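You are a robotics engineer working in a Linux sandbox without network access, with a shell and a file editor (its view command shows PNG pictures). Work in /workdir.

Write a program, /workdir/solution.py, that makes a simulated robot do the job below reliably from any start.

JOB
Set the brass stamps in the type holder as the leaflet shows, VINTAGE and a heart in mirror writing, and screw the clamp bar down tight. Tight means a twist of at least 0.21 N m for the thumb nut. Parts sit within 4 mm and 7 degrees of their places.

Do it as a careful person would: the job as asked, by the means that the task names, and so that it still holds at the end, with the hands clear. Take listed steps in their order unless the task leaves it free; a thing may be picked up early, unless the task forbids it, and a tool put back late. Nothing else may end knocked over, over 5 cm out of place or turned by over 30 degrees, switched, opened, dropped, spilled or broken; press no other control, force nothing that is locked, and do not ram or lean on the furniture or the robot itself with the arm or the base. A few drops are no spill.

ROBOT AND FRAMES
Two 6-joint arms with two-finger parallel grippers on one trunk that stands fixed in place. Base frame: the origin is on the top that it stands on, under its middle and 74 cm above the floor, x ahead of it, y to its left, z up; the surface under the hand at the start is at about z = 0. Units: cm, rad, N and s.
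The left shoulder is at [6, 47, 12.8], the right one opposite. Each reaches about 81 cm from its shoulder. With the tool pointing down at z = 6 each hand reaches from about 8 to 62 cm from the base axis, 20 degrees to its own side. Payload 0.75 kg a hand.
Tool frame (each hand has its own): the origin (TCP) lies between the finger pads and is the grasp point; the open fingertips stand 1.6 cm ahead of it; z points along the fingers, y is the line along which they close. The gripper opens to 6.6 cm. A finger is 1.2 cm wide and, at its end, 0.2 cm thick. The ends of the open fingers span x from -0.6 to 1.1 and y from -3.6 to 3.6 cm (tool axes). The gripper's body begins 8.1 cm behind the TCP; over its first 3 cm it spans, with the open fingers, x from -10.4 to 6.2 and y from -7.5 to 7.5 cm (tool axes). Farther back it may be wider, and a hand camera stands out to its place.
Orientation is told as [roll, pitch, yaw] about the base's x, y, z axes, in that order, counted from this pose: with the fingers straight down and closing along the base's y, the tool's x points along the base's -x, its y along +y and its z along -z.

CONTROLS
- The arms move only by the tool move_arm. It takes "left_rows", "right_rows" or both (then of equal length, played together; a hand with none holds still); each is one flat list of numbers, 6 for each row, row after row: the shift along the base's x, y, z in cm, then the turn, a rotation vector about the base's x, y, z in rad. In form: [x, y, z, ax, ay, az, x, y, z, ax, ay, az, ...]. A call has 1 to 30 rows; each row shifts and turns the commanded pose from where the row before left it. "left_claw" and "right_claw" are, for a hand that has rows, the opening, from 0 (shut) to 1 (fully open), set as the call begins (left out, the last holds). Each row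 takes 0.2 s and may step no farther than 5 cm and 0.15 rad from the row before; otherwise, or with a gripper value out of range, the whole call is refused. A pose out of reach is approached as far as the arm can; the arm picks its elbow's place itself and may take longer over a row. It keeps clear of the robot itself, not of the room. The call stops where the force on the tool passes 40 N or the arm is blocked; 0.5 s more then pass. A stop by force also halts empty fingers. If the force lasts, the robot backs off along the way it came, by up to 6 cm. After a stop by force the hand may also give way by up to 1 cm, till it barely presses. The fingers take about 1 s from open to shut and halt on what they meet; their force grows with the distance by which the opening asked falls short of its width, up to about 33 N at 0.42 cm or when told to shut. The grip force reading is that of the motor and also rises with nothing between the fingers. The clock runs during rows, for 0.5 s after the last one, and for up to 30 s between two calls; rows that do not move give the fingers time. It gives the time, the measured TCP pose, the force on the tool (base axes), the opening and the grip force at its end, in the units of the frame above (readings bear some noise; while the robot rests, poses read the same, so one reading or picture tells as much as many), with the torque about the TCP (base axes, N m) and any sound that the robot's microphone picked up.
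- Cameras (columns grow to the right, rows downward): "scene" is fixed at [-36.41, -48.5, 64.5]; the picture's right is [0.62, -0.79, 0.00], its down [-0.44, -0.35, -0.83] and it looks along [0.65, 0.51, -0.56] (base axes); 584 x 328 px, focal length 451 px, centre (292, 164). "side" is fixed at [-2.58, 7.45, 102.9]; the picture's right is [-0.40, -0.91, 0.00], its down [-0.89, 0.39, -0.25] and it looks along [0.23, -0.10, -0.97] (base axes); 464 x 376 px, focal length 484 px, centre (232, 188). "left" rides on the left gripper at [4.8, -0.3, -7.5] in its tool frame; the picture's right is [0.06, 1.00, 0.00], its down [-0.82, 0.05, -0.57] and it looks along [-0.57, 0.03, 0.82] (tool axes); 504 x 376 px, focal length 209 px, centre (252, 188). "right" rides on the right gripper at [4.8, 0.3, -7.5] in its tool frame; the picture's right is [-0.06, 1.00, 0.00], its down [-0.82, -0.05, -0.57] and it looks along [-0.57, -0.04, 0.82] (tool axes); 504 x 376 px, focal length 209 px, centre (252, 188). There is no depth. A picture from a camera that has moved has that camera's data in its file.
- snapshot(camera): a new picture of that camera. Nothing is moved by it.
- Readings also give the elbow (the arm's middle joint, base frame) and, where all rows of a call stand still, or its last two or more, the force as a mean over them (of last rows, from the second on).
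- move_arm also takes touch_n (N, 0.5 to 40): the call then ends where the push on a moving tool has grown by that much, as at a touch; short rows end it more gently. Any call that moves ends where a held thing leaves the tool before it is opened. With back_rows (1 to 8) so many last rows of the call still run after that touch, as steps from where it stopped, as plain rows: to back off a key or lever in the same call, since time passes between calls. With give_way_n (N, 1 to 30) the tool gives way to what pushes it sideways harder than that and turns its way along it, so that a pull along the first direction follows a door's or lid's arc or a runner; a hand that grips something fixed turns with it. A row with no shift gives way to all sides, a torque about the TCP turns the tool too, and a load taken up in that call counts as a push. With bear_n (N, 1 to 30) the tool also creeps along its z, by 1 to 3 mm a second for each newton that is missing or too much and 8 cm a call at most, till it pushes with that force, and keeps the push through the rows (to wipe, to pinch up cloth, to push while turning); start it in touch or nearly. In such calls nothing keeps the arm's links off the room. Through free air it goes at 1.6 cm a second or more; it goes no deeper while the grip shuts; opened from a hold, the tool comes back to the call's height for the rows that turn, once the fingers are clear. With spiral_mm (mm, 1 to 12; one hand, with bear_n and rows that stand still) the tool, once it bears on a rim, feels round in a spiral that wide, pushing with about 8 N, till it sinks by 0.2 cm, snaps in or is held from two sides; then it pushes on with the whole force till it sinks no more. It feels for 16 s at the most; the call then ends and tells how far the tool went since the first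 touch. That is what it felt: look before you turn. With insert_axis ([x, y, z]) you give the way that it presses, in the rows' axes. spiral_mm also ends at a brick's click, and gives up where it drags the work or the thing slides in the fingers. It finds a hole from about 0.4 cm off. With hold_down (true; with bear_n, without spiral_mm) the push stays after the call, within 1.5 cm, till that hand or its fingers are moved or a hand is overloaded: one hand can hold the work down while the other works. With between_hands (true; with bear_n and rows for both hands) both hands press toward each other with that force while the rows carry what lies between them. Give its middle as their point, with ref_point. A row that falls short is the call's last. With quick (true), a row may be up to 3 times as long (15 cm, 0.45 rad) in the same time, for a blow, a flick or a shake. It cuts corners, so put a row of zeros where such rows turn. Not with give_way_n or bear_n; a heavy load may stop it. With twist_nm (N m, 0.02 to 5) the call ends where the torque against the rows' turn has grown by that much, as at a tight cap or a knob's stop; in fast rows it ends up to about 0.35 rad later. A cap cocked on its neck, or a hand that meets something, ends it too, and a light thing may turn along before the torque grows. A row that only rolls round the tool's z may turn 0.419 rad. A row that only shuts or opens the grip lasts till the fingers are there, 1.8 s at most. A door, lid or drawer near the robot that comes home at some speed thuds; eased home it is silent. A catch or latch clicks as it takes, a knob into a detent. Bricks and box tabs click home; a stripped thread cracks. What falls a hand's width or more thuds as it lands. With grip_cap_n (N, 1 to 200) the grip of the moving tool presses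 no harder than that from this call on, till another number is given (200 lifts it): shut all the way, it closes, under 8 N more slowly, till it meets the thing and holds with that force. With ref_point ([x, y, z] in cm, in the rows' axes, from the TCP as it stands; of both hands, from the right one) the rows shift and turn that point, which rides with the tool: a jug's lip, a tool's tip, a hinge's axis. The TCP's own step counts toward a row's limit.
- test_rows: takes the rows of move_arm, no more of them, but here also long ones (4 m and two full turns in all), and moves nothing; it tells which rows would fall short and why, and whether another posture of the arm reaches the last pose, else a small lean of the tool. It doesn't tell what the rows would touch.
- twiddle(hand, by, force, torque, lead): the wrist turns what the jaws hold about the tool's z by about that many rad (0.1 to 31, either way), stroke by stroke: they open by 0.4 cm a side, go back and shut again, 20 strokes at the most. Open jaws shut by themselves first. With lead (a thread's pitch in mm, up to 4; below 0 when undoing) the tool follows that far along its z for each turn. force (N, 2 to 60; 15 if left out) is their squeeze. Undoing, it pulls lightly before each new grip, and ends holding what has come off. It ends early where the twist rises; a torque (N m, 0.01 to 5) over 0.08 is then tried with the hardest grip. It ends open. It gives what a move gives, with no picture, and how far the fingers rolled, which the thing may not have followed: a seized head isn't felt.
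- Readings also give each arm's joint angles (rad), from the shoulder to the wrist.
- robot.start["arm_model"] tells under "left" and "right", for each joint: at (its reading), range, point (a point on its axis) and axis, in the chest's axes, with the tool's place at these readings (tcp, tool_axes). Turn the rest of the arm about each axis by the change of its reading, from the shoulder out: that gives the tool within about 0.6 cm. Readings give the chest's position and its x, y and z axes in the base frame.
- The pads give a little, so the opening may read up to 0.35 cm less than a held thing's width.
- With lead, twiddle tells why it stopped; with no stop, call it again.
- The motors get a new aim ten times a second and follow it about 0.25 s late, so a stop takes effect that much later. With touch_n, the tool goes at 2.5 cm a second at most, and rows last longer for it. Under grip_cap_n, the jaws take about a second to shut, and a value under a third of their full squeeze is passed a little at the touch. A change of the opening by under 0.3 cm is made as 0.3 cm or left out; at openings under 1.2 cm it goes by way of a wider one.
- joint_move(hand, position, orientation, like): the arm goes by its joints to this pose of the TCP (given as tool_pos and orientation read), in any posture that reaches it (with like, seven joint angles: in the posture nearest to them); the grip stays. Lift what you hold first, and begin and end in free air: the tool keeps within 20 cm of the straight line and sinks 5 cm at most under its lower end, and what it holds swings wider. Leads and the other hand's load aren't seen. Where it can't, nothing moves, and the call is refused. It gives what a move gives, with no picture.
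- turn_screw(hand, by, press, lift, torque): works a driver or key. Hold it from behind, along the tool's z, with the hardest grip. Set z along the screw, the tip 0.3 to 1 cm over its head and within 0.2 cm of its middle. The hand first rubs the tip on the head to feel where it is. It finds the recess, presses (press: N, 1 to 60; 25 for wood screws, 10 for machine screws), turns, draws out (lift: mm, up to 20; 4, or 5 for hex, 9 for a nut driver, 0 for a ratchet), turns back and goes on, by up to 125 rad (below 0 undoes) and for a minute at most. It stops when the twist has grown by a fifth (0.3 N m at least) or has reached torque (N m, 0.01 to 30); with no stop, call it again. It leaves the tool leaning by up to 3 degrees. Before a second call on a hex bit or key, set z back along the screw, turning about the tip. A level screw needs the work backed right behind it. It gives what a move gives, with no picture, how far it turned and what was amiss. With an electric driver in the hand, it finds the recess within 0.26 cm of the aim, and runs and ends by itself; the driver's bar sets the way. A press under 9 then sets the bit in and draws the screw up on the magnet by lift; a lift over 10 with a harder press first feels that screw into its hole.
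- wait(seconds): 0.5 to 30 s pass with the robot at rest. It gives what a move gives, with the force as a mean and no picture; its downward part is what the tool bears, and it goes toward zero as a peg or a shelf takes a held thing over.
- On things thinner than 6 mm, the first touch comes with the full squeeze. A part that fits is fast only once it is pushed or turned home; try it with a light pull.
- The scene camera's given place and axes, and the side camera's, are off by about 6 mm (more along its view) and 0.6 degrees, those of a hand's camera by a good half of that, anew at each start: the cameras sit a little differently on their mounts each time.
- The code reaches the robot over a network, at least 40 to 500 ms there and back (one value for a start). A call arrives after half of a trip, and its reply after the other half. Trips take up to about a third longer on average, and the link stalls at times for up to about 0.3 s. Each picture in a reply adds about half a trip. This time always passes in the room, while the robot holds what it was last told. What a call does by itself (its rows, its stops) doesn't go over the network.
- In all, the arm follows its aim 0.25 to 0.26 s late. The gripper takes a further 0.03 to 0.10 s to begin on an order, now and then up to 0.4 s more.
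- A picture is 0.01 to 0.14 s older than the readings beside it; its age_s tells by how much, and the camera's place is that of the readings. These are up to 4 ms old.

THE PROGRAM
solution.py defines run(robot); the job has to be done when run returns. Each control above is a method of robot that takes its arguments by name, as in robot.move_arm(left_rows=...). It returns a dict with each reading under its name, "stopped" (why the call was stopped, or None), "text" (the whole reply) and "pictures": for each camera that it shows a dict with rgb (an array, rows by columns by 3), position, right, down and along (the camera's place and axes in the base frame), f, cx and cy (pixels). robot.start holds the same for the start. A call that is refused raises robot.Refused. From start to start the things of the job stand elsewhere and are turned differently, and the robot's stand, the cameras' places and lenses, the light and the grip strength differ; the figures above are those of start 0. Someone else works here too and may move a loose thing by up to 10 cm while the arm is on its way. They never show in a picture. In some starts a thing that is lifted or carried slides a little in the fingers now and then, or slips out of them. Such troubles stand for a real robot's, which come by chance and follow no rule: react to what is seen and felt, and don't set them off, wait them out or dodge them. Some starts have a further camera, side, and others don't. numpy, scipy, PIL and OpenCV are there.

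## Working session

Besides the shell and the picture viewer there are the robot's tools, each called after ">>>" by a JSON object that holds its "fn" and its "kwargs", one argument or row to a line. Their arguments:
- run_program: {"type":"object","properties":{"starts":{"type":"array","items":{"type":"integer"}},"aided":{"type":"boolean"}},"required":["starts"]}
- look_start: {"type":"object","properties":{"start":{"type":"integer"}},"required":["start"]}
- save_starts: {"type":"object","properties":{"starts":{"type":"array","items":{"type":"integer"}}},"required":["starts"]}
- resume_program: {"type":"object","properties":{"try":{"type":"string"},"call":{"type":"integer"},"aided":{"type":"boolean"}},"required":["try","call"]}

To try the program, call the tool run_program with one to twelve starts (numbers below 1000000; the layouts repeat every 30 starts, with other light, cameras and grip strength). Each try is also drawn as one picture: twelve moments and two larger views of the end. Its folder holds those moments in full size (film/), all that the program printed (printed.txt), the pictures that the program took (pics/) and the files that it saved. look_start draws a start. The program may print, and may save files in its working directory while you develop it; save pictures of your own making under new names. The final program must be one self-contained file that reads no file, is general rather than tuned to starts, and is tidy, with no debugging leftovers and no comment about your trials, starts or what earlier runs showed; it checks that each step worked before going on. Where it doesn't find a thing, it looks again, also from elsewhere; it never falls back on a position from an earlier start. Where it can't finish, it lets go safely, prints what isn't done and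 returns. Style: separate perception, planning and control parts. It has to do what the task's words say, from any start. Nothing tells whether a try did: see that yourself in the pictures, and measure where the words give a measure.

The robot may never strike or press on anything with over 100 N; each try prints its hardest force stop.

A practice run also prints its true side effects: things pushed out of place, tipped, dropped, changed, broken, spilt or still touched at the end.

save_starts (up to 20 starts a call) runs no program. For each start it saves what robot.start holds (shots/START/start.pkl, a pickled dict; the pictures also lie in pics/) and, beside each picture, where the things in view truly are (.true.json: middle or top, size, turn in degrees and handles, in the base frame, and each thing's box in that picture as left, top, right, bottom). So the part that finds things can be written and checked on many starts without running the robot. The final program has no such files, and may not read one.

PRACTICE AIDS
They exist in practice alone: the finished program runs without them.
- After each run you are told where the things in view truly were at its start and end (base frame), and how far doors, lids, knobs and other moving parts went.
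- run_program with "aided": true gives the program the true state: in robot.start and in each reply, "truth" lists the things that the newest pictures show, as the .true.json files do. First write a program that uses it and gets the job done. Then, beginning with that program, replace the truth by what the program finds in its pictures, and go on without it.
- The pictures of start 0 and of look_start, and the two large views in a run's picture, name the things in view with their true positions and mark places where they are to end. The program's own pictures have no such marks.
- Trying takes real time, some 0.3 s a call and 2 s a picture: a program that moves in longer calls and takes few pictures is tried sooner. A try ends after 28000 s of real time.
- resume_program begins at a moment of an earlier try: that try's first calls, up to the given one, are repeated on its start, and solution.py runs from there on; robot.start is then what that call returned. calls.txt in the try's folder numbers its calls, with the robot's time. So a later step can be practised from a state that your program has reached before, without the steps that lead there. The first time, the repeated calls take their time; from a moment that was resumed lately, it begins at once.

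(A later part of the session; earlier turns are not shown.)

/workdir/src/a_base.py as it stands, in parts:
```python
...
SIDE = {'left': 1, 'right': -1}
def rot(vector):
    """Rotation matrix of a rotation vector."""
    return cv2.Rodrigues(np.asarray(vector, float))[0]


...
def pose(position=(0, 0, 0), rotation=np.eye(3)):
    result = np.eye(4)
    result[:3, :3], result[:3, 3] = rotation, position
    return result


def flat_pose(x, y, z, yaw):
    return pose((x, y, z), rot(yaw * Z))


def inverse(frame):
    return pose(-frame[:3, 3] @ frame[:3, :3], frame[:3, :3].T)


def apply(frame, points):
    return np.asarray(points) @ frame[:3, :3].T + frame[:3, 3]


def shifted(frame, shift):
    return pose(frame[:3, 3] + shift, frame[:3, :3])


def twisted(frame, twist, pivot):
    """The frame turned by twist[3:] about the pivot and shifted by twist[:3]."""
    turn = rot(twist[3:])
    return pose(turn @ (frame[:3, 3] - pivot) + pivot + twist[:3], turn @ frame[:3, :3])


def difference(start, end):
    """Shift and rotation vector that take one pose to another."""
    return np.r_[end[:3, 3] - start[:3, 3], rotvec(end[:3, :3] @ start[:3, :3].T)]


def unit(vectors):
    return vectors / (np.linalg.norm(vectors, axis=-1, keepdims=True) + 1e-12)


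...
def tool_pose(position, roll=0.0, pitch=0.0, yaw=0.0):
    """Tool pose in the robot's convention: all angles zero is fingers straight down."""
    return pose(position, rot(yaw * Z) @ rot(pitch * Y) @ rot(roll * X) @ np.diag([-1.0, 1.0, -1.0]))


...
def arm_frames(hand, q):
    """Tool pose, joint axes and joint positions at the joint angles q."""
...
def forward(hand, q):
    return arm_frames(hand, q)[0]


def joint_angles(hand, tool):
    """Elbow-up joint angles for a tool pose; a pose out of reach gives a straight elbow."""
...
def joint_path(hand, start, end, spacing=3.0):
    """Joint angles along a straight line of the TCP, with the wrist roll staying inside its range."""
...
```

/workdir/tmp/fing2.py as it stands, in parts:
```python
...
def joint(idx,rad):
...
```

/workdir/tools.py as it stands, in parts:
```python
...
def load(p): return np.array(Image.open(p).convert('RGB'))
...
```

```bash
cd /workdir/src && cat > b_control.py <<'EOF'
# ----------------------------------------------------------------------------------------------
# Control
# ----------------------------------------------------------------------------------------------

FULL_OPENING = 6.6
JOINT_TOLERANCE = np.array([0.0006, 0.0007, 0.0009, 0.002, 0.0015, 0.004])


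class Trouble(Exception):
    """A step did not work out."""


class Arm:
    """Moves one arm by joint angles and makes up for the dead band that friction gives each joint."""

    def __init__(self, robot, hand):
        self.robot, self.hand = robot, hand
        self.band = np.array([0.005, 0.012, 0.011, 0.008, 0.005, 0.005])
        self.side = np.zeros(6)
        self.read(robot.start)

    def read(self, reply):
        self.q = joint_angles(self.hand, tool_pose(reply[self.hand + '_tool_pos'], *reply[self.hand + '_orientation']))
        self.width = reply[self.hand + '_width']
        self.force = np.array(reply[self.hand + '_wrist_force'])
        self.reply = reply

    def send(self, rows, opening=None, **options):
        """Play the rows. Returns why the arm was stopped, or None."""
        if opening is not None:
            options[self.hand + '_claw'] = float(np.clip(opening / FULL_OPENING, 0, 1))
        for first in range(0, len(rows), 30):
            options[self.hand + '_rows'] = [float(value) for row in rows[first:first + 30] for value in row]
            self.read(self.robot.move_arm(**options))
            if self.reply['stopped']:
                return self.reply['stopped']
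        return None

    def follow(self, path, opening=None, **options):
        """Run through a list of joint angles. A joint that turns round first takes up its dead band."""
        at, aims = self.q, [self.q + self.side * self.band]
        for q in path:
            moving = np.abs(q - at) > JOINT_TOLERANCE
            side = np.where(moving, np.sign(q - at), self.side)
            if len(aims) == 1 and np.any(side != self.side):
                aims.append(at + side * self.band)
            at, self.side = np.where(moving, q, at), side
            aims.append(at + side * self.band)
        poses, rows = [forward(self.hand, q) for q in aims], []
        for before, after in zip(poses, poses[1:]):
            step = difference(before, after)
            count = math.ceil(max(np.linalg.norm(step[:3]) / 4.5, np.linalg.norm(step[3:]) / 0.14, 1))
            rows += [step / count] * count
        rows[-1:] = [rows[-1] * 0.7, rows[-1] * 0.3]
        return self.send(rows, opening, **options)

    def error(self, q):
        """How far the tool is from the pose of these joint angles, counting 0.05 rad as 0.1 cm."""
        step = difference(forward(self.hand, self.q), forward(self.hand, q))
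        return max(np.linalg.norm(step[:3]), 2 * np.linalg.norm(step[3:]))

    def settle(self, q, tolerance, tries=4):
        for _ in range(tries):
            if self.error(q) < tolerance or self.follow([q]):
                break

    def grip(self, opening):
        return self.send([np.zeros(6)] * 2, opening)

    def measure_bands(self):
        """Rock all joints to and fro in free air and see how much of each stroke is lost."""
        home, stroke, lost = self.q, 0.02, []
        self.follow([home + 2 * stroke])
        for sign in (-1, 1):
            aim = self.q + sign * stroke
            self.follow([aim])
            lost.append(sign * (aim - self.q) / 2)
            self.band = np.clip(self.band + lost[-1] / len(lost), 0.001, 0.03)


EOF
cat > c_vision.py <<'EOF'
# ----------------------------------------------------------------------------------------------
# Perception: pictures and edge models
# ----------------------------------------------------------------------------------------------

LIGHT = np.array([1.0, 1.0, 1.0]) / 3
WARM = np.array([1.0, 0.0, -1.0])
FINGERTIP = np.array([0.27, 0.0, 1.5])
# Corners of one finger (x, y outward from its pad, z) in the tool frame.
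FINGER_END = np.array([[0.85, 0, 1.6], [-0.3, 0, 1.6], [0.85, 0.25, 1.6], [-0.3, 0.25, 1.6], [1.9, 2.6, -3.5],
                       [-2.6, 0.6, -5.2], [-2.6, 2.6, -5.5]])
FINGER_ROOT = np.array([[1.9, 2.6, -3.5], [2.5, 0.8, -4.3], [2.5, 2.6, -4.3], [2.4, 2.6, -5.4], [-2.6, 0.6, -5.2],
                        [-2.6, 2.6, -5.5], [1.5, 2.6, -7], [-2, 0.7, -7.5], [1.5, 0.7, -7]])


def both_fingers(points, width):
    return [points * [1, sign, 1] + [0, sign * width / 2, 0] for sign in (-1, 1)]


class View:
    """One picture of a hand camera. `camera` is its pose in the frame in which things are sought."""

    def __init__(self, picture, hand, q, width):
        self.hand, self.q, self.width = hand, q, width
        self.focal = picture['f']
        self.centre = np.array([picture['cx'], picture['cy']]) - 0.5
        self.rgb = cv2.GaussianBlur(picture['rgb'].astype(np.float32), (0, 0), 0.6)
        self.free = np.zeros(self.rgb.shape[:2], np.uint8)
        self.free[2:-2, 2:-2] = 1
        self.camera = self.tool = np.eye(4)

    def mask_fingers(self, mount):
        self.camera = mount
        for corners in both_fingers(FINGER_END, self.width) + both_fingers(FINGER_ROOT, self.width):
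            hull = cv2.convexHull(self.project(corners).round().astype(np.int32))
            cv2.fillConvexPoly(self.free, hull, 0)
            cv2.polylines(self.free, [hull], True, 0, 5)

    def project(self, points):
        local = (points - self.camera[:3, 3]) @ self.camera[:3, :3]
        return self.focal * local[..., :2] / np.maximum(local[..., 2:], 0.3) + self.centre

    def rays(self, pixels):
        local = (np.asarray(pixels, float) - self.centre) / self.focal
        return np.concatenate([local, np.ones_like(local[..., :1])], -1) @ self.camera[:3, :3].T

    def on_level(self, pixels, z):
        """Where the rays through the pixels reach the height z."""
        rays = self.rays(pixels)
        return self.camera[:3, 3] + rays * (z - self.camera[2, 3]) / np.minimum(rays[..., 2:], -1e-3)

    def at(self, pixels):
        """Colours at a 2-D array of pixels, and which of them show the room rather than the fingers."""
        pixels = pixels.astype(np.float32)
        return (cv2.remap(self.rgb, pixels, None, cv2.INTER_LINEAR, borderMode=cv2.BORDER_REPLICATE),
                cv2.remap(self.free, pixels, None, cv2.INTER_NEAREST) > 0)


class Edges:
    """Sample points on the edges of a thing, in its own frame.

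    Each line is (start, end, direction to the side where the channel is higher, channel, sample spacing).
    The boxes (low corner, high corner) are the solids that can hide samples.
    """

    def __init__(self, lines, boxes=()):
        samples = []
        for start, end, high, channel, spacing in lines:
            start, end = np.array(start, float), np.array(end, float)
            count = max(1, round(np.linalg.norm(end - start) / spacing))
            samples += [np.r_[start + (end - start) * (k + 0.5) / count, unit(end - start), high, channel]
                        for k in range(count)]
        self.points, self.along, self.high, self.channel = np.split(np.array(samples), 4, axis=1)
        self.boxes = [np.array(box, float) for box in boxes]

    def visible(self, eye):
        seen, rays = np.ones(len(self.points), bool), eye - self.points + 1e-9
        for low, high in self.boxes:
            one, other = (low + 0.02 - self.points) / rays, (high - 0.02 - self.points) / rays
            seen &= np.maximum(one, other).min(1) < np.maximum(np.minimum(one, other).max(1), 0)
        return seen


def match_edges(view, edges, frame, radius):
    """Look for each visible edge sample within radius pixels of where the frame puts it.

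    Returns the samples' places, how their pixels move across the edge per cm, the offsets found
    (pixels) and the number of samples that should have been seen.
    """
    eye, axes = view.camera[:3, 3], view.camera[:3, :3]
    points = apply(frame, edges.points)
    pixels = view.project(points)
    keep = edges.visible(apply(inverse(frame), eye)) & view.at(pixels[None])[1][0] & ((points - eye) @ axes[:, 2] > 1)
    if not keep.any():
        return points[keep], points[keep], np.zeros(0), 0
    points, pixels = points[keep], pixels[keep]
    normal = np.cross(points - eye, edges.along[keep] @ frame[:3, :3].T)
    normal *= np.where((normal * (edges.high[keep] @ frame[:3, :3].T)).sum(1) < 0, -1, 1)[:, None]
    normal /= np.linalg.norm(normal @ axes[:, :2], axis=1)[:, None] + 1e-9
    slope = normal * view.focal / ((points - eye) @ axes[:, 2])[:, None]

    step, reach = max(0.5, radius / 12), (1 if radius < 6 else 2)
    count = round(radius / step) + reach + 1
    offsets = np.arange(-count, count + 1) * step
    colours, free = view.at(pixels[:, None] + offsets[:, None] * (normal @ axes[:, :2])[:, None])
    change = colours[:, 2 * reach:] - colours[:, :-2 * reach]
    channel = edges.channel[keep]
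    rise = np.where(channel.any(1)[:, None], np.einsum('nkc,nc->nk', change, channel), np.linalg.norm(change, axis=2))
    offsets = offsets[reach:-reach]
    peak = (rise[:, 1:-1] >= rise[:, :-2]) & (rise[:, 1:-1] >= rise[:, 2:]) & free[:, reach + 1:-reach - 1]
    score = np.where(peak, rise[:, 1:-1], 0) / (1 + (offsets[1:-1] / radius) ** 2)
    best, rows = score.argmax(1) + 1, np.arange(len(points))
    left, top, right = rise[rows, best - 1], rise[rows, best], rise[rows, best + 1]
    offset = offsets[best] + step * 0.5 * (left - right) / np.minimum(left - 2 * top + right, -1e-6)
    found = score.max(1) > 2.5
    return points[found], slope[found], offset[found], len(points)


def twist_rows(points, slope, pivot):
    """How the samples' pixels move when the thing is shifted and turned about the pivot."""
    return np.hstack([slope, np.cross(points - pivot, slope)])


def edge_weights(offset, radius):
    spread = max(radius / 3, 0.7)
    return 1 / (spread ** 2 + offset ** 2)


def finger_edges(width):
    lines = []
    for sign, ends in zip((-1, 1), both_fingers(np.array(
            [[0.828, 0.194, 1.561], [1.583, 1.812, -2.2], [-0.192, 0.015, 1.331], [-2.215, 0.575, -4.141],
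             [0.622, -0.002, 1.516], [-0.081, -0.009, 1.497]]), width)):
        lines += [(ends[0], ends[1], X, LIGHT, 0.3), (ends[2], ends[3], -sign * Y, LIGHT, 0.3),
                  (ends[4], ends[5], -sign * Y, LIGHT, 0.25)]
    return Edges(lines)


def find_mount(hand, views):
    """Pose of a hand's camera in the tool frame, from pictures of its fingers at several openings."""
    tilt, roll = math.radians(35), rot(-0.0596 * SIDE[hand] * Z)
    axes = np.array([Y, [-math.cos(tilt), 0, -math.sin(tilt)], [-math.sin(tilt), 0, math.cos(tilt)]]).T
    built = pose(roll @ [4.8, 0, -7.5], roll @ axes)
    prior, twist = np.diag(1 / np.array([0.28, 0.28, 0.4, 0.005, 0.005, 0.005]) ** 2), np.zeros(6)
    models = [finger_edges(view.width) for view in views]
    for radius in (30, 30, 30, 20, 20, 20, 10, 10, 5, 5, 3, 3, 2, 2):
        matrix, vector = prior.copy(), -prior @ twist
        for view, edges in zip(views, models):
            view.camera = twisted(built, twist, built[:3, 3])
            points, slope, offset, _ = match_edges(view, edges, np.eye(4), radius)
            rows = -twist_rows(points, slope, view.camera[:3, 3])
            weighted = rows.T * edge_weights(offset, radius)
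            matrix, vector = matrix + weighted @ rows, vector + weighted @ offset
        twist = twist + np.linalg.solve(matrix, vector)
    return twisted(built, twist, built[:3, 3])


# ----------------------------------------------------------------------------------------------
# Perception: board, holder and the arms' true poses
# ----------------------------------------------------------------------------------------------

# The board's frame lies on the mat, x along its length. The holder's frame lies on the mat under
# its middle, x toward the stop and y toward the top of the letters.
MAT_LEVEL = 1.12
BOARD_HALF, MAT_HALF = np.array([31.0, 14.0]), np.array([30.4, 13.4])
PLATE_ENDS, PLATE_HALF, PLATE_TOP = (-7.97, 16.39), 3.185, 1.35
RAIL_START, RAIL_INNER, RAIL_OUTER, RAIL_TOP, STOP_FACE = -1.66, 1.28, 2.0, 2.3, 15.01
HOLDER_BOXES = [((PLATE_ENDS[0], -PLATE_HALF, 0), (PLATE_ENDS[1], PLATE_HALF, PLATE_TOP)),
                ((RAIL_START, RAIL_INNER, 0), (PLATE_ENDS[1], RAIL_OUTER, RAIL_TOP)),
                ((RAIL_START, -RAIL_OUTER, 0), (PLATE_ENDS[1], -RAIL_INNER, RAIL_TOP)),
                ((STOP_FACE, -RAIL_OUTER, 0), (PLATE_ENDS[1], RAIL_OUTER, RAIL_TOP)),
                ((-16.4, -1.1, 0.2), (PLATE_ENDS[0], 1.1, 2.4))]


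def mat_edges(channel):
    a, b = MAT_HALF
    return Edges([line for s in (-1, 1) for line in (((-a, s * b, 0), (a, s * b, 0), s * Y, channel, 1.0),
                                                     ((s * a, -b, 0), (s * a, b, 0), s * X, channel, 1.0))])


def holder_edges(with_rails):
    (rear, front), lines = PLATE_ENDS, []
    for s in (-1, 1):
        lines += [((rear, s * PLATE_HALF, PLATE_TOP), (front, s * PLATE_HALF, PLATE_TOP), -s * Y, LIGHT, 0.6),
                  ((rear, s * PLATE_HALF, PLATE_TOP), (rear, s * 0.8, PLATE_TOP), X, LIGHT, 0.4),
                  ((front, s * PLATE_HALF, PLATE_TOP), (front, s * RAIL_OUTER, PLATE_TOP), -X, LIGHT, 0.4),
                  ((front, 0, RAIL_TOP), (front, s * RAIL_OUTER, RAIL_TOP), -X, LIGHT, 0.5)]
        if with_rails:
            lines += [((RAIL_START, s * RAIL_INNER, RAIL_TOP), (STOP_FACE, s * RAIL_INNER, RAIL_TOP), s * Y, LIGHT, 0.7),
                      ((RAIL_START, s * RAIL_OUTER, RAIL_TOP), (front, s * RAIL_OUTER, RAIL_TOP), -s * Y, LIGHT, 0.7),
                      ((RAIL_START, s * RAIL_INNER, RAIL_TOP), (RAIL_START, s * RAIL_OUTER, RAIL_TOP), X, LIGHT, 0.3),
                      ((STOP_FACE, 0, RAIL_TOP), (STOP_FACE, s * RAIL_INNER, RAIL_TOP), X, LIGHT, 0.4)]
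    return Edges(lines, HOLDER_BOXES)


COARSE_EDGES = {'board': mat_edges(LIGHT), 'holder': holder_edges(False)}
FINE_EDGES = {'board': mat_edges(WARM), 'holder': holder_edges(True)}


def top_view(views, level, cell=0.5):
    """The pictures blended into one map of the table. Returns the cells' places and their colours."""
    xs, ys = np.meshgrid(np.arange(4, 58, cell), np.arange(-52, 52, cell), indexing='ij')
    places = np.dstack([xs, ys, np.full_like(xs, level)])
    total, weight = np.zeros(places.shape), np.zeros(xs.shape)
    for view in views:
        colours, free = view.at(view.project(places))
        share = free / np.sum((places - view.camera[:3, 3]) ** 2, axis=2) ** 2
        total, weight = total + colours * share[..., None], weight + share
    with np.errstate(invalid='ignore'):
        return places, total / weight[..., None]


def best_placement(places, features, regions, yaws):
    """Slide and turn a pattern over feature maps. regions(x, y) gives (higher, lower) areas for each map."""
    cell = places[1, 0, 0] - places[0, 0, 0]
    xs, ys = np.meshgrid(*[np.arange(-34, 34.01, cell)] * 2, indexing='ij')
    maps = [np.nan_to_num(feature - np.nanmedian(feature)).astype(np.float32) for feature in features]
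    results = []
    for yaw in yaws:
        areas = regions(xs * math.cos(yaw) + ys * math.sin(yaw), ys * math.cos(yaw) - xs * math.sin(yaw))
        score = sum(cv2.filter2D(feature, -1, higher / higher.sum() - lower / lower.sum(), borderType=cv2.BORDER_CONSTANT)
                    for feature, (higher, lower) in zip(maps, areas))
        results.append((score.max(), *places[np.unravel_index(score.argmax(), score.shape)][:2], yaw))
    return np.array(max(results)[1:])


def find_board(places, colours):
    """The mat is a dark rectangle in a light frame, lying across the front of the robot."""
    def regions(x, y):
        outside = np.maximum(np.abs(x) - MAT_HALF[0], np.abs(y) - MAT_HALF[1])
        return [((outside > 0) & (outside < 2), (outside < 0) & (outside > -2))]
    return best_placement(places, [np.log(colours @ LIGHT + 10)], regions, np.radians(np.arange(-120, -59, 2)))


def find_holder(places, colours):
    """The holder is a light plate on the mat with a red handle at one end."""
    def regions(x, y):
        plate = np.maximum(np.abs(x - np.mean(PLATE_ENDS)) - np.ptp(PLATE_ENDS) / 2, np.abs(y) - PLATE_HALF)
        handle = np.maximum(np.abs(x + 13.3) - 3.1, np.abs(y) - 1.0)
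        return [(plate < 0, (plate > 0) & (plate < 1.5)), (handle < 0, (handle > 0.5) & (handle < 2))]
    logs = np.log(colours + 10)
    return best_placement(places, [logs[..., 2], logs[..., 0] - logs[..., 1]], regions, np.radians(np.arange(0, 360, 3)))


class Registration:
    """Joint estimate of the board, the holder and what each arm's readings miss.

    For an arm the unknowns are six joint offsets and a turn of its camera about the fingertips;
    for the board and the holder x, y and yaw. Each picture also gets a small pose error of its own.
    """
    SLOTS = {'left': slice(0, 9), 'right': slice(9, 18), 'board': slice(18, 21), 'holder': slice(21, 24)}
    ARM_SPREAD = [0.015, 0.015, 0.015, 0.035, 0.035, 0.06, 0.008, 0.008, 0.008]
    PICTURE_SPREAD = np.array([0.06, 0.06, 0.06, 0.003, 0.003, 0.003])

    def __init__(self):
        self.mounts = {}
        self.x = np.zeros(24)
        self.covariance = np.diag(np.array(self.ARM_SPREAD * 2 + [3, 3, 0.1] * 2) ** 2)

    def offsets(self, hand):
        return self.x[self.SLOTS[hand]][:6]

    def frame(self, name):
        x, y, yaw = self.x[self.SLOTS[name]]
        return flat_pose(x, y, MAT_LEVEL, yaw)

    def loosen(self, name, spread):
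        """Allow for the thing having shifted by about this much."""
        slot = self.SLOTS[name]
        self.covariance[slot, slot] += np.diag([spread, spread, spread / 12]) ** 2

    def place(self, view, error=np.zeros(6)):
        """Set the poses of the view's tool and camera. Returns how the camera moves with the arm's unknowns."""
        values = self.x[self.SLOTS[view.hand]]
        tool, axes, joints = arm_frames(view.hand, view.q + values[:6])
        pivot = apply(tool, FINGERTIP)
        view.tool = twisted(tool, error, pivot)
        view.camera = view.tool @ twisted(self.mounts[view.hand], np.r_[0, 0, 0, values[6:]], FINGERTIP)
        return np.block([[np.cross(axes, pivot - joints).T, np.zeros((3, 3))], [axes.T, tool[:3, :3]]])

    def equations(self, view, error, radius):
        """Normal equations of one picture in the 24 unknowns and its own error."""
        by_arm = self.place(view, error)
        matrix = np.diag(np.r_[np.zeros(24), self.PICTURE_SPREAD ** -2.0])
        vector = np.r_[np.zeros(24), -error / self.PICTURE_SPREAD ** 2]
        view.support = {}
        for name, edges in (FINE_EDGES if radius < 5 else COARSE_EDGES).items():
            frame = self.frame(name)
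            points, slope, offset, expected = match_edges(view, edges, frame, radius)
            view.support[name] = (int(np.sum(np.abs(offset) < 1)), expected)
            rows = np.zeros((len(offset), 30))
            rows[:, 24:] = -twist_rows(points, slope, apply(view.tool, FINGERTIP))
            rows[:, self.SLOTS[view.hand]] = rows[:, 24:] @ by_arm
            rows[:, self.SLOTS[name]] = twist_rows(points, slope, frame[:3, 3])[:, [0, 1, 5]]
            weighted = rows.T * edge_weights(offset, radius) / 3
            matrix, vector = matrix + weighted @ rows, vector + weighted @ offset
        return matrix, vector

    def absorb(self, views, radii):
        """Refine the estimate with new pictures, searching for edges within each radius in turn."""
        start, prior = self.x.copy(), np.linalg.inv(self.covariance)
        errors = [np.zeros(6) for _ in views]
        for radius in radii:
            total, pull, own = prior.copy(), prior @ (start - self.x), []
            for view, error in zip(views, errors):
                matrix, vector = self.equations(view, error, radius)
                own.append(np.linalg.solve(matrix[24:, 24:], np.c_[matrix[24:, :24], vector[24:]]))
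                total += matrix[:24, :24] - matrix[:24, 24:] @ own[-1][:, :24]
                pull += vector[:24] - matrix[:24, 24:] @ own[-1][:, 24]
            step = np.linalg.solve(total, pull)
            self.x += step
            errors = [error + terms[:, 24] - terms[:, :24] @ step for error, terms in zip(errors, own)]
        self.covariance = np.linalg.inv(total)
        for view, error in zip(views, errors):
            self.place(view, error)
            view.error = error


EOF
cat > /workdir/devlog.py <<'EOF'
"""dev only: logging wrapper + replay"""
import pickle, time, numpy as np
class Logged:
    def __init__(s,robot):
        s.r=robot; s.start=robot.start; s.Refused=robot.Refused; s.log=[]; s.note=None
    def __getattr__(s,name):
        f=getattr(s.r,name)
        def call(**kw):
            r=f(**kw); e=dict(r)
            if e.get('pictures'): e['pictures']={k:{a:b for a,b in v.items() if a!='rgb'} for k,v in e['pictures'].items()}
            s.log.append((name,kw,e,s.note)); return r
        return call
    def dump(s,extra=None): pickle.dump((s.start,s.log,extra),open('log.pkl','wb'))
def load_log(folder):
    from PIL import Image
    start,log,extra=pickle.load(open(folder+'/log.pkl','rb'))
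    for i,(name,kw,e,note) in enumerate(log):
        for k,v in (e.get('pictures') or {}).items(): v['rgb']=np.array(Image.open(f'{folder}/pics/{i+1:03d}_{k}.png').convert('RGB'))
    return start,log,extra
class End(BaseException): pass
class Replay:
    Refused=RuntimeError
    def __init__(s,folder,stop=None):
        s.start,s.log,s.extra=load_log(folder); s.i=0; s.stop=stop
    def __getattr__(s,name):
        def call(**kw):
            if s.i>=len(s.log) or (s.stop and s.i>=s.stop): raise End('end')
            n,k,e,_=s.log[s.i]
            if n!=name: raise End(f'diverged at {s.i+1}: log {n}, asked {name}')
            s.i+=1; return e
        return call
EOF
cat > x_explore.py <<'EOF'
SURVEY = [(16, 32, 18, 0, 0), (26, 34, 18, 0, 0), (28, 32, 18, -0.35, 0), (30, 32, 18, -0.65, 0),
          (30, 10, 18, -0.65, 0), (28, 12, 18, -0.35, 0), (25, 8, 18, 0, 0), (16, 11, 18, 0, 0),
          (24, 6, 15, 0, -1.5), (26, 20, 15, -0.3, -1.5), (24, 24, 15, 0, 1.5), (26, 8, 15, -0.2, 1.5)]
def explore(robot):
    arms={h:Arm(robot,h) for h in SIDE}
    def go(h,T,tol=None,tag=None,opening=None):
        a=arms[h]; q=joint_angles(h,T); robot.note=('go',tag,h,q,a.q.copy(),a.side.copy()); a.follow(joint_path(h,a.q,q),opening)
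        if tol:
            for k in range(4):
                if a.error(q)<tol: break
                robot.note=('settle',tag,h,q,a.q.copy(),a.side.copy()); a.follow([q])
    def snap(h,tag):
        a=arms[h]; robot.note=(tag,h,a.q.copy(),a.width); robot.snapshot(camera=h)
    for h,s in SIDE.items():
        go(h,tool_pose((26,46*s,20)))
    truth={t['name']:t for t in robot.start['truth']}
    for h,s in SIDE.items():
        a=arms[h]
        go(h,tool_pose((32,46*s,10),0,0.35))
        for w in (6.6,3.6,1.5):
            a.grip(w); snap(h,'finger')
        go(h,tool_pose((26,25*s,18)),opening=6.6)
        robot.note=None; a.measure_bands(); print(h,a.band.round(4))
        for x,y,z,pitch,yaw in SURVEY:
            go(h,tool_pose((x,y*s,z),0,pitch,yaw*s)); snap(h,'survey')
        go(h,tool_pose((26,20*s,18)))
        go(h,tool_pose((26,46*s,20)))
    rng=np.random.default_rng(0); leaf=truth.get('leaflet')
    foot=truth['type board']['centre'][0]+14
    for h,s in SIDE.items():
        a=arms[h]
        for name,t in truth.items():
            if name in('leaflet','type board') or t['centre'][1]*s<0: continue
            c=np.array(t['centre']); odd=t['tilt']>5 or 'stamp' not in name
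            if name=='type holder': c=c+rot(np.radians(t['yaw'])*Z)@[-5.6,0,0]
            n=0; a0=rng.uniform(0,6.28)
            for k in range(24):
                yaw=a0+[0,3.14,1.57,4.71][k%4]+0.4*(k//4)
                T=tool_pose(c*[1,1,0]+[0,0,c[2]+6.5],0,0,yaw)
                T=shifted(T,-1.5*T[:3,0]); T[0,3]=min(T[0,3],foot-6.5)
                q=joint_angles(h,T)
                if abs(q[5])>2.9 or q[2]<0.5 or np.hypot(*apply(T,(-10,0,0))[:2])<8: continue
                go(h,T,0.06 if n==0 else None,name); snap(h,name); n+=1
                if n>=(4 if odd else 1): break
        go(h,shifted(forward(h,a.q),8*Z)); go(h,tool_pose((26,46*s,20)))
def run(robot):
    import sys; sys.path.insert(0,'/workdir')
    from devlog import Logged
    robot=Logged(robot)
    try: explore(robot)
    finally: robot.dump()
EOF
cat a_base.py b_control.py c_vision.py > ../core.py; cat ../core.py x_explore.py > ../solution.py; cd ..; python3 -c "
from core import *
import pickle
S=pickle.load(open('shots/3/start.pkl','rb'))
for h in SIDE:
    T=tool_pose(S[h+'_tool_pos'],*S[h+'_orientation']); q=joint_angles(h,T); print(q,S[h+'_joint angles'],S[h+'_tool_pos'],np.abs(forward(h,q)-T).max())
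print({k:v for k,v in S['pictures']['left'].items() if k!='rgb'})
from solution import SURVEY
for x,y,z,p,w in SURVEY: print(joint_angles('left',tool_pose((x,y,z),0,p,w)).round(2))
"
```

```text
[-9.58658244e-01  5.79384263e-01  7.35697299e-01 -3.88249544e-04
  1.85010847e+00 -9.51627872e-01] [0.958, 0.579, 0.0, 0.738, 0.002, 1.848, 0.951] [34.7, 6.11, 22.24] 1.0658141036401503e-14
[8.64878671e-01 6.00249075e-02 1.29926183e+00 1.29578445e-03
 1.79922909e+00 8.60089422e-01] [0.866, 0.061, 0.0, 1.299, 0.002, 1.799, 0.859] [29.81, -19.03, 28.69] 1.8388068845354155e-16
{'position': array([30.1 ,  5.72, 29.79]), 'right': array([-0.0505,  0.9985,  0.0205]), 'down': array([0.8248, 0.0301, 0.5648]), 'along': array([ 0.5633,  0.0454, -0.8251]), 'f': 208.9, 'cx': 252.0, 'cy': 188.0, 'age_s': 0.094}
[-0.98 -0.59  2.26  0.    1.47 -0.98]
[-0.58 -0.39  2.12  0.    1.41 -0.58]
[-0.78 -0.47  2.22  0.27  1.15 -0.86]
[-0.9  -0.52  2.36  0.62  0.96 -1.17]
[-1.26  0.13  1.7   0.67  1.17 -1.49]
[-1.16  0.09  1.66  0.34  1.26 -1.24]
[-1.12  0.26  1.39  0.    1.5  -1.12]
[-1.3   0.06  1.66  0.    1.42 -1.3 ]
[-1.16  0.32  1.4   0.    1.42  0.34]
[-0.82 -0.19  2.07 -0.22  1.03  0.77]
[-0.91 -0.18  2.04  0.    1.29 -2.41]
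[-1.14  0.41  1.27  0.1   1.64 -2.64]
```

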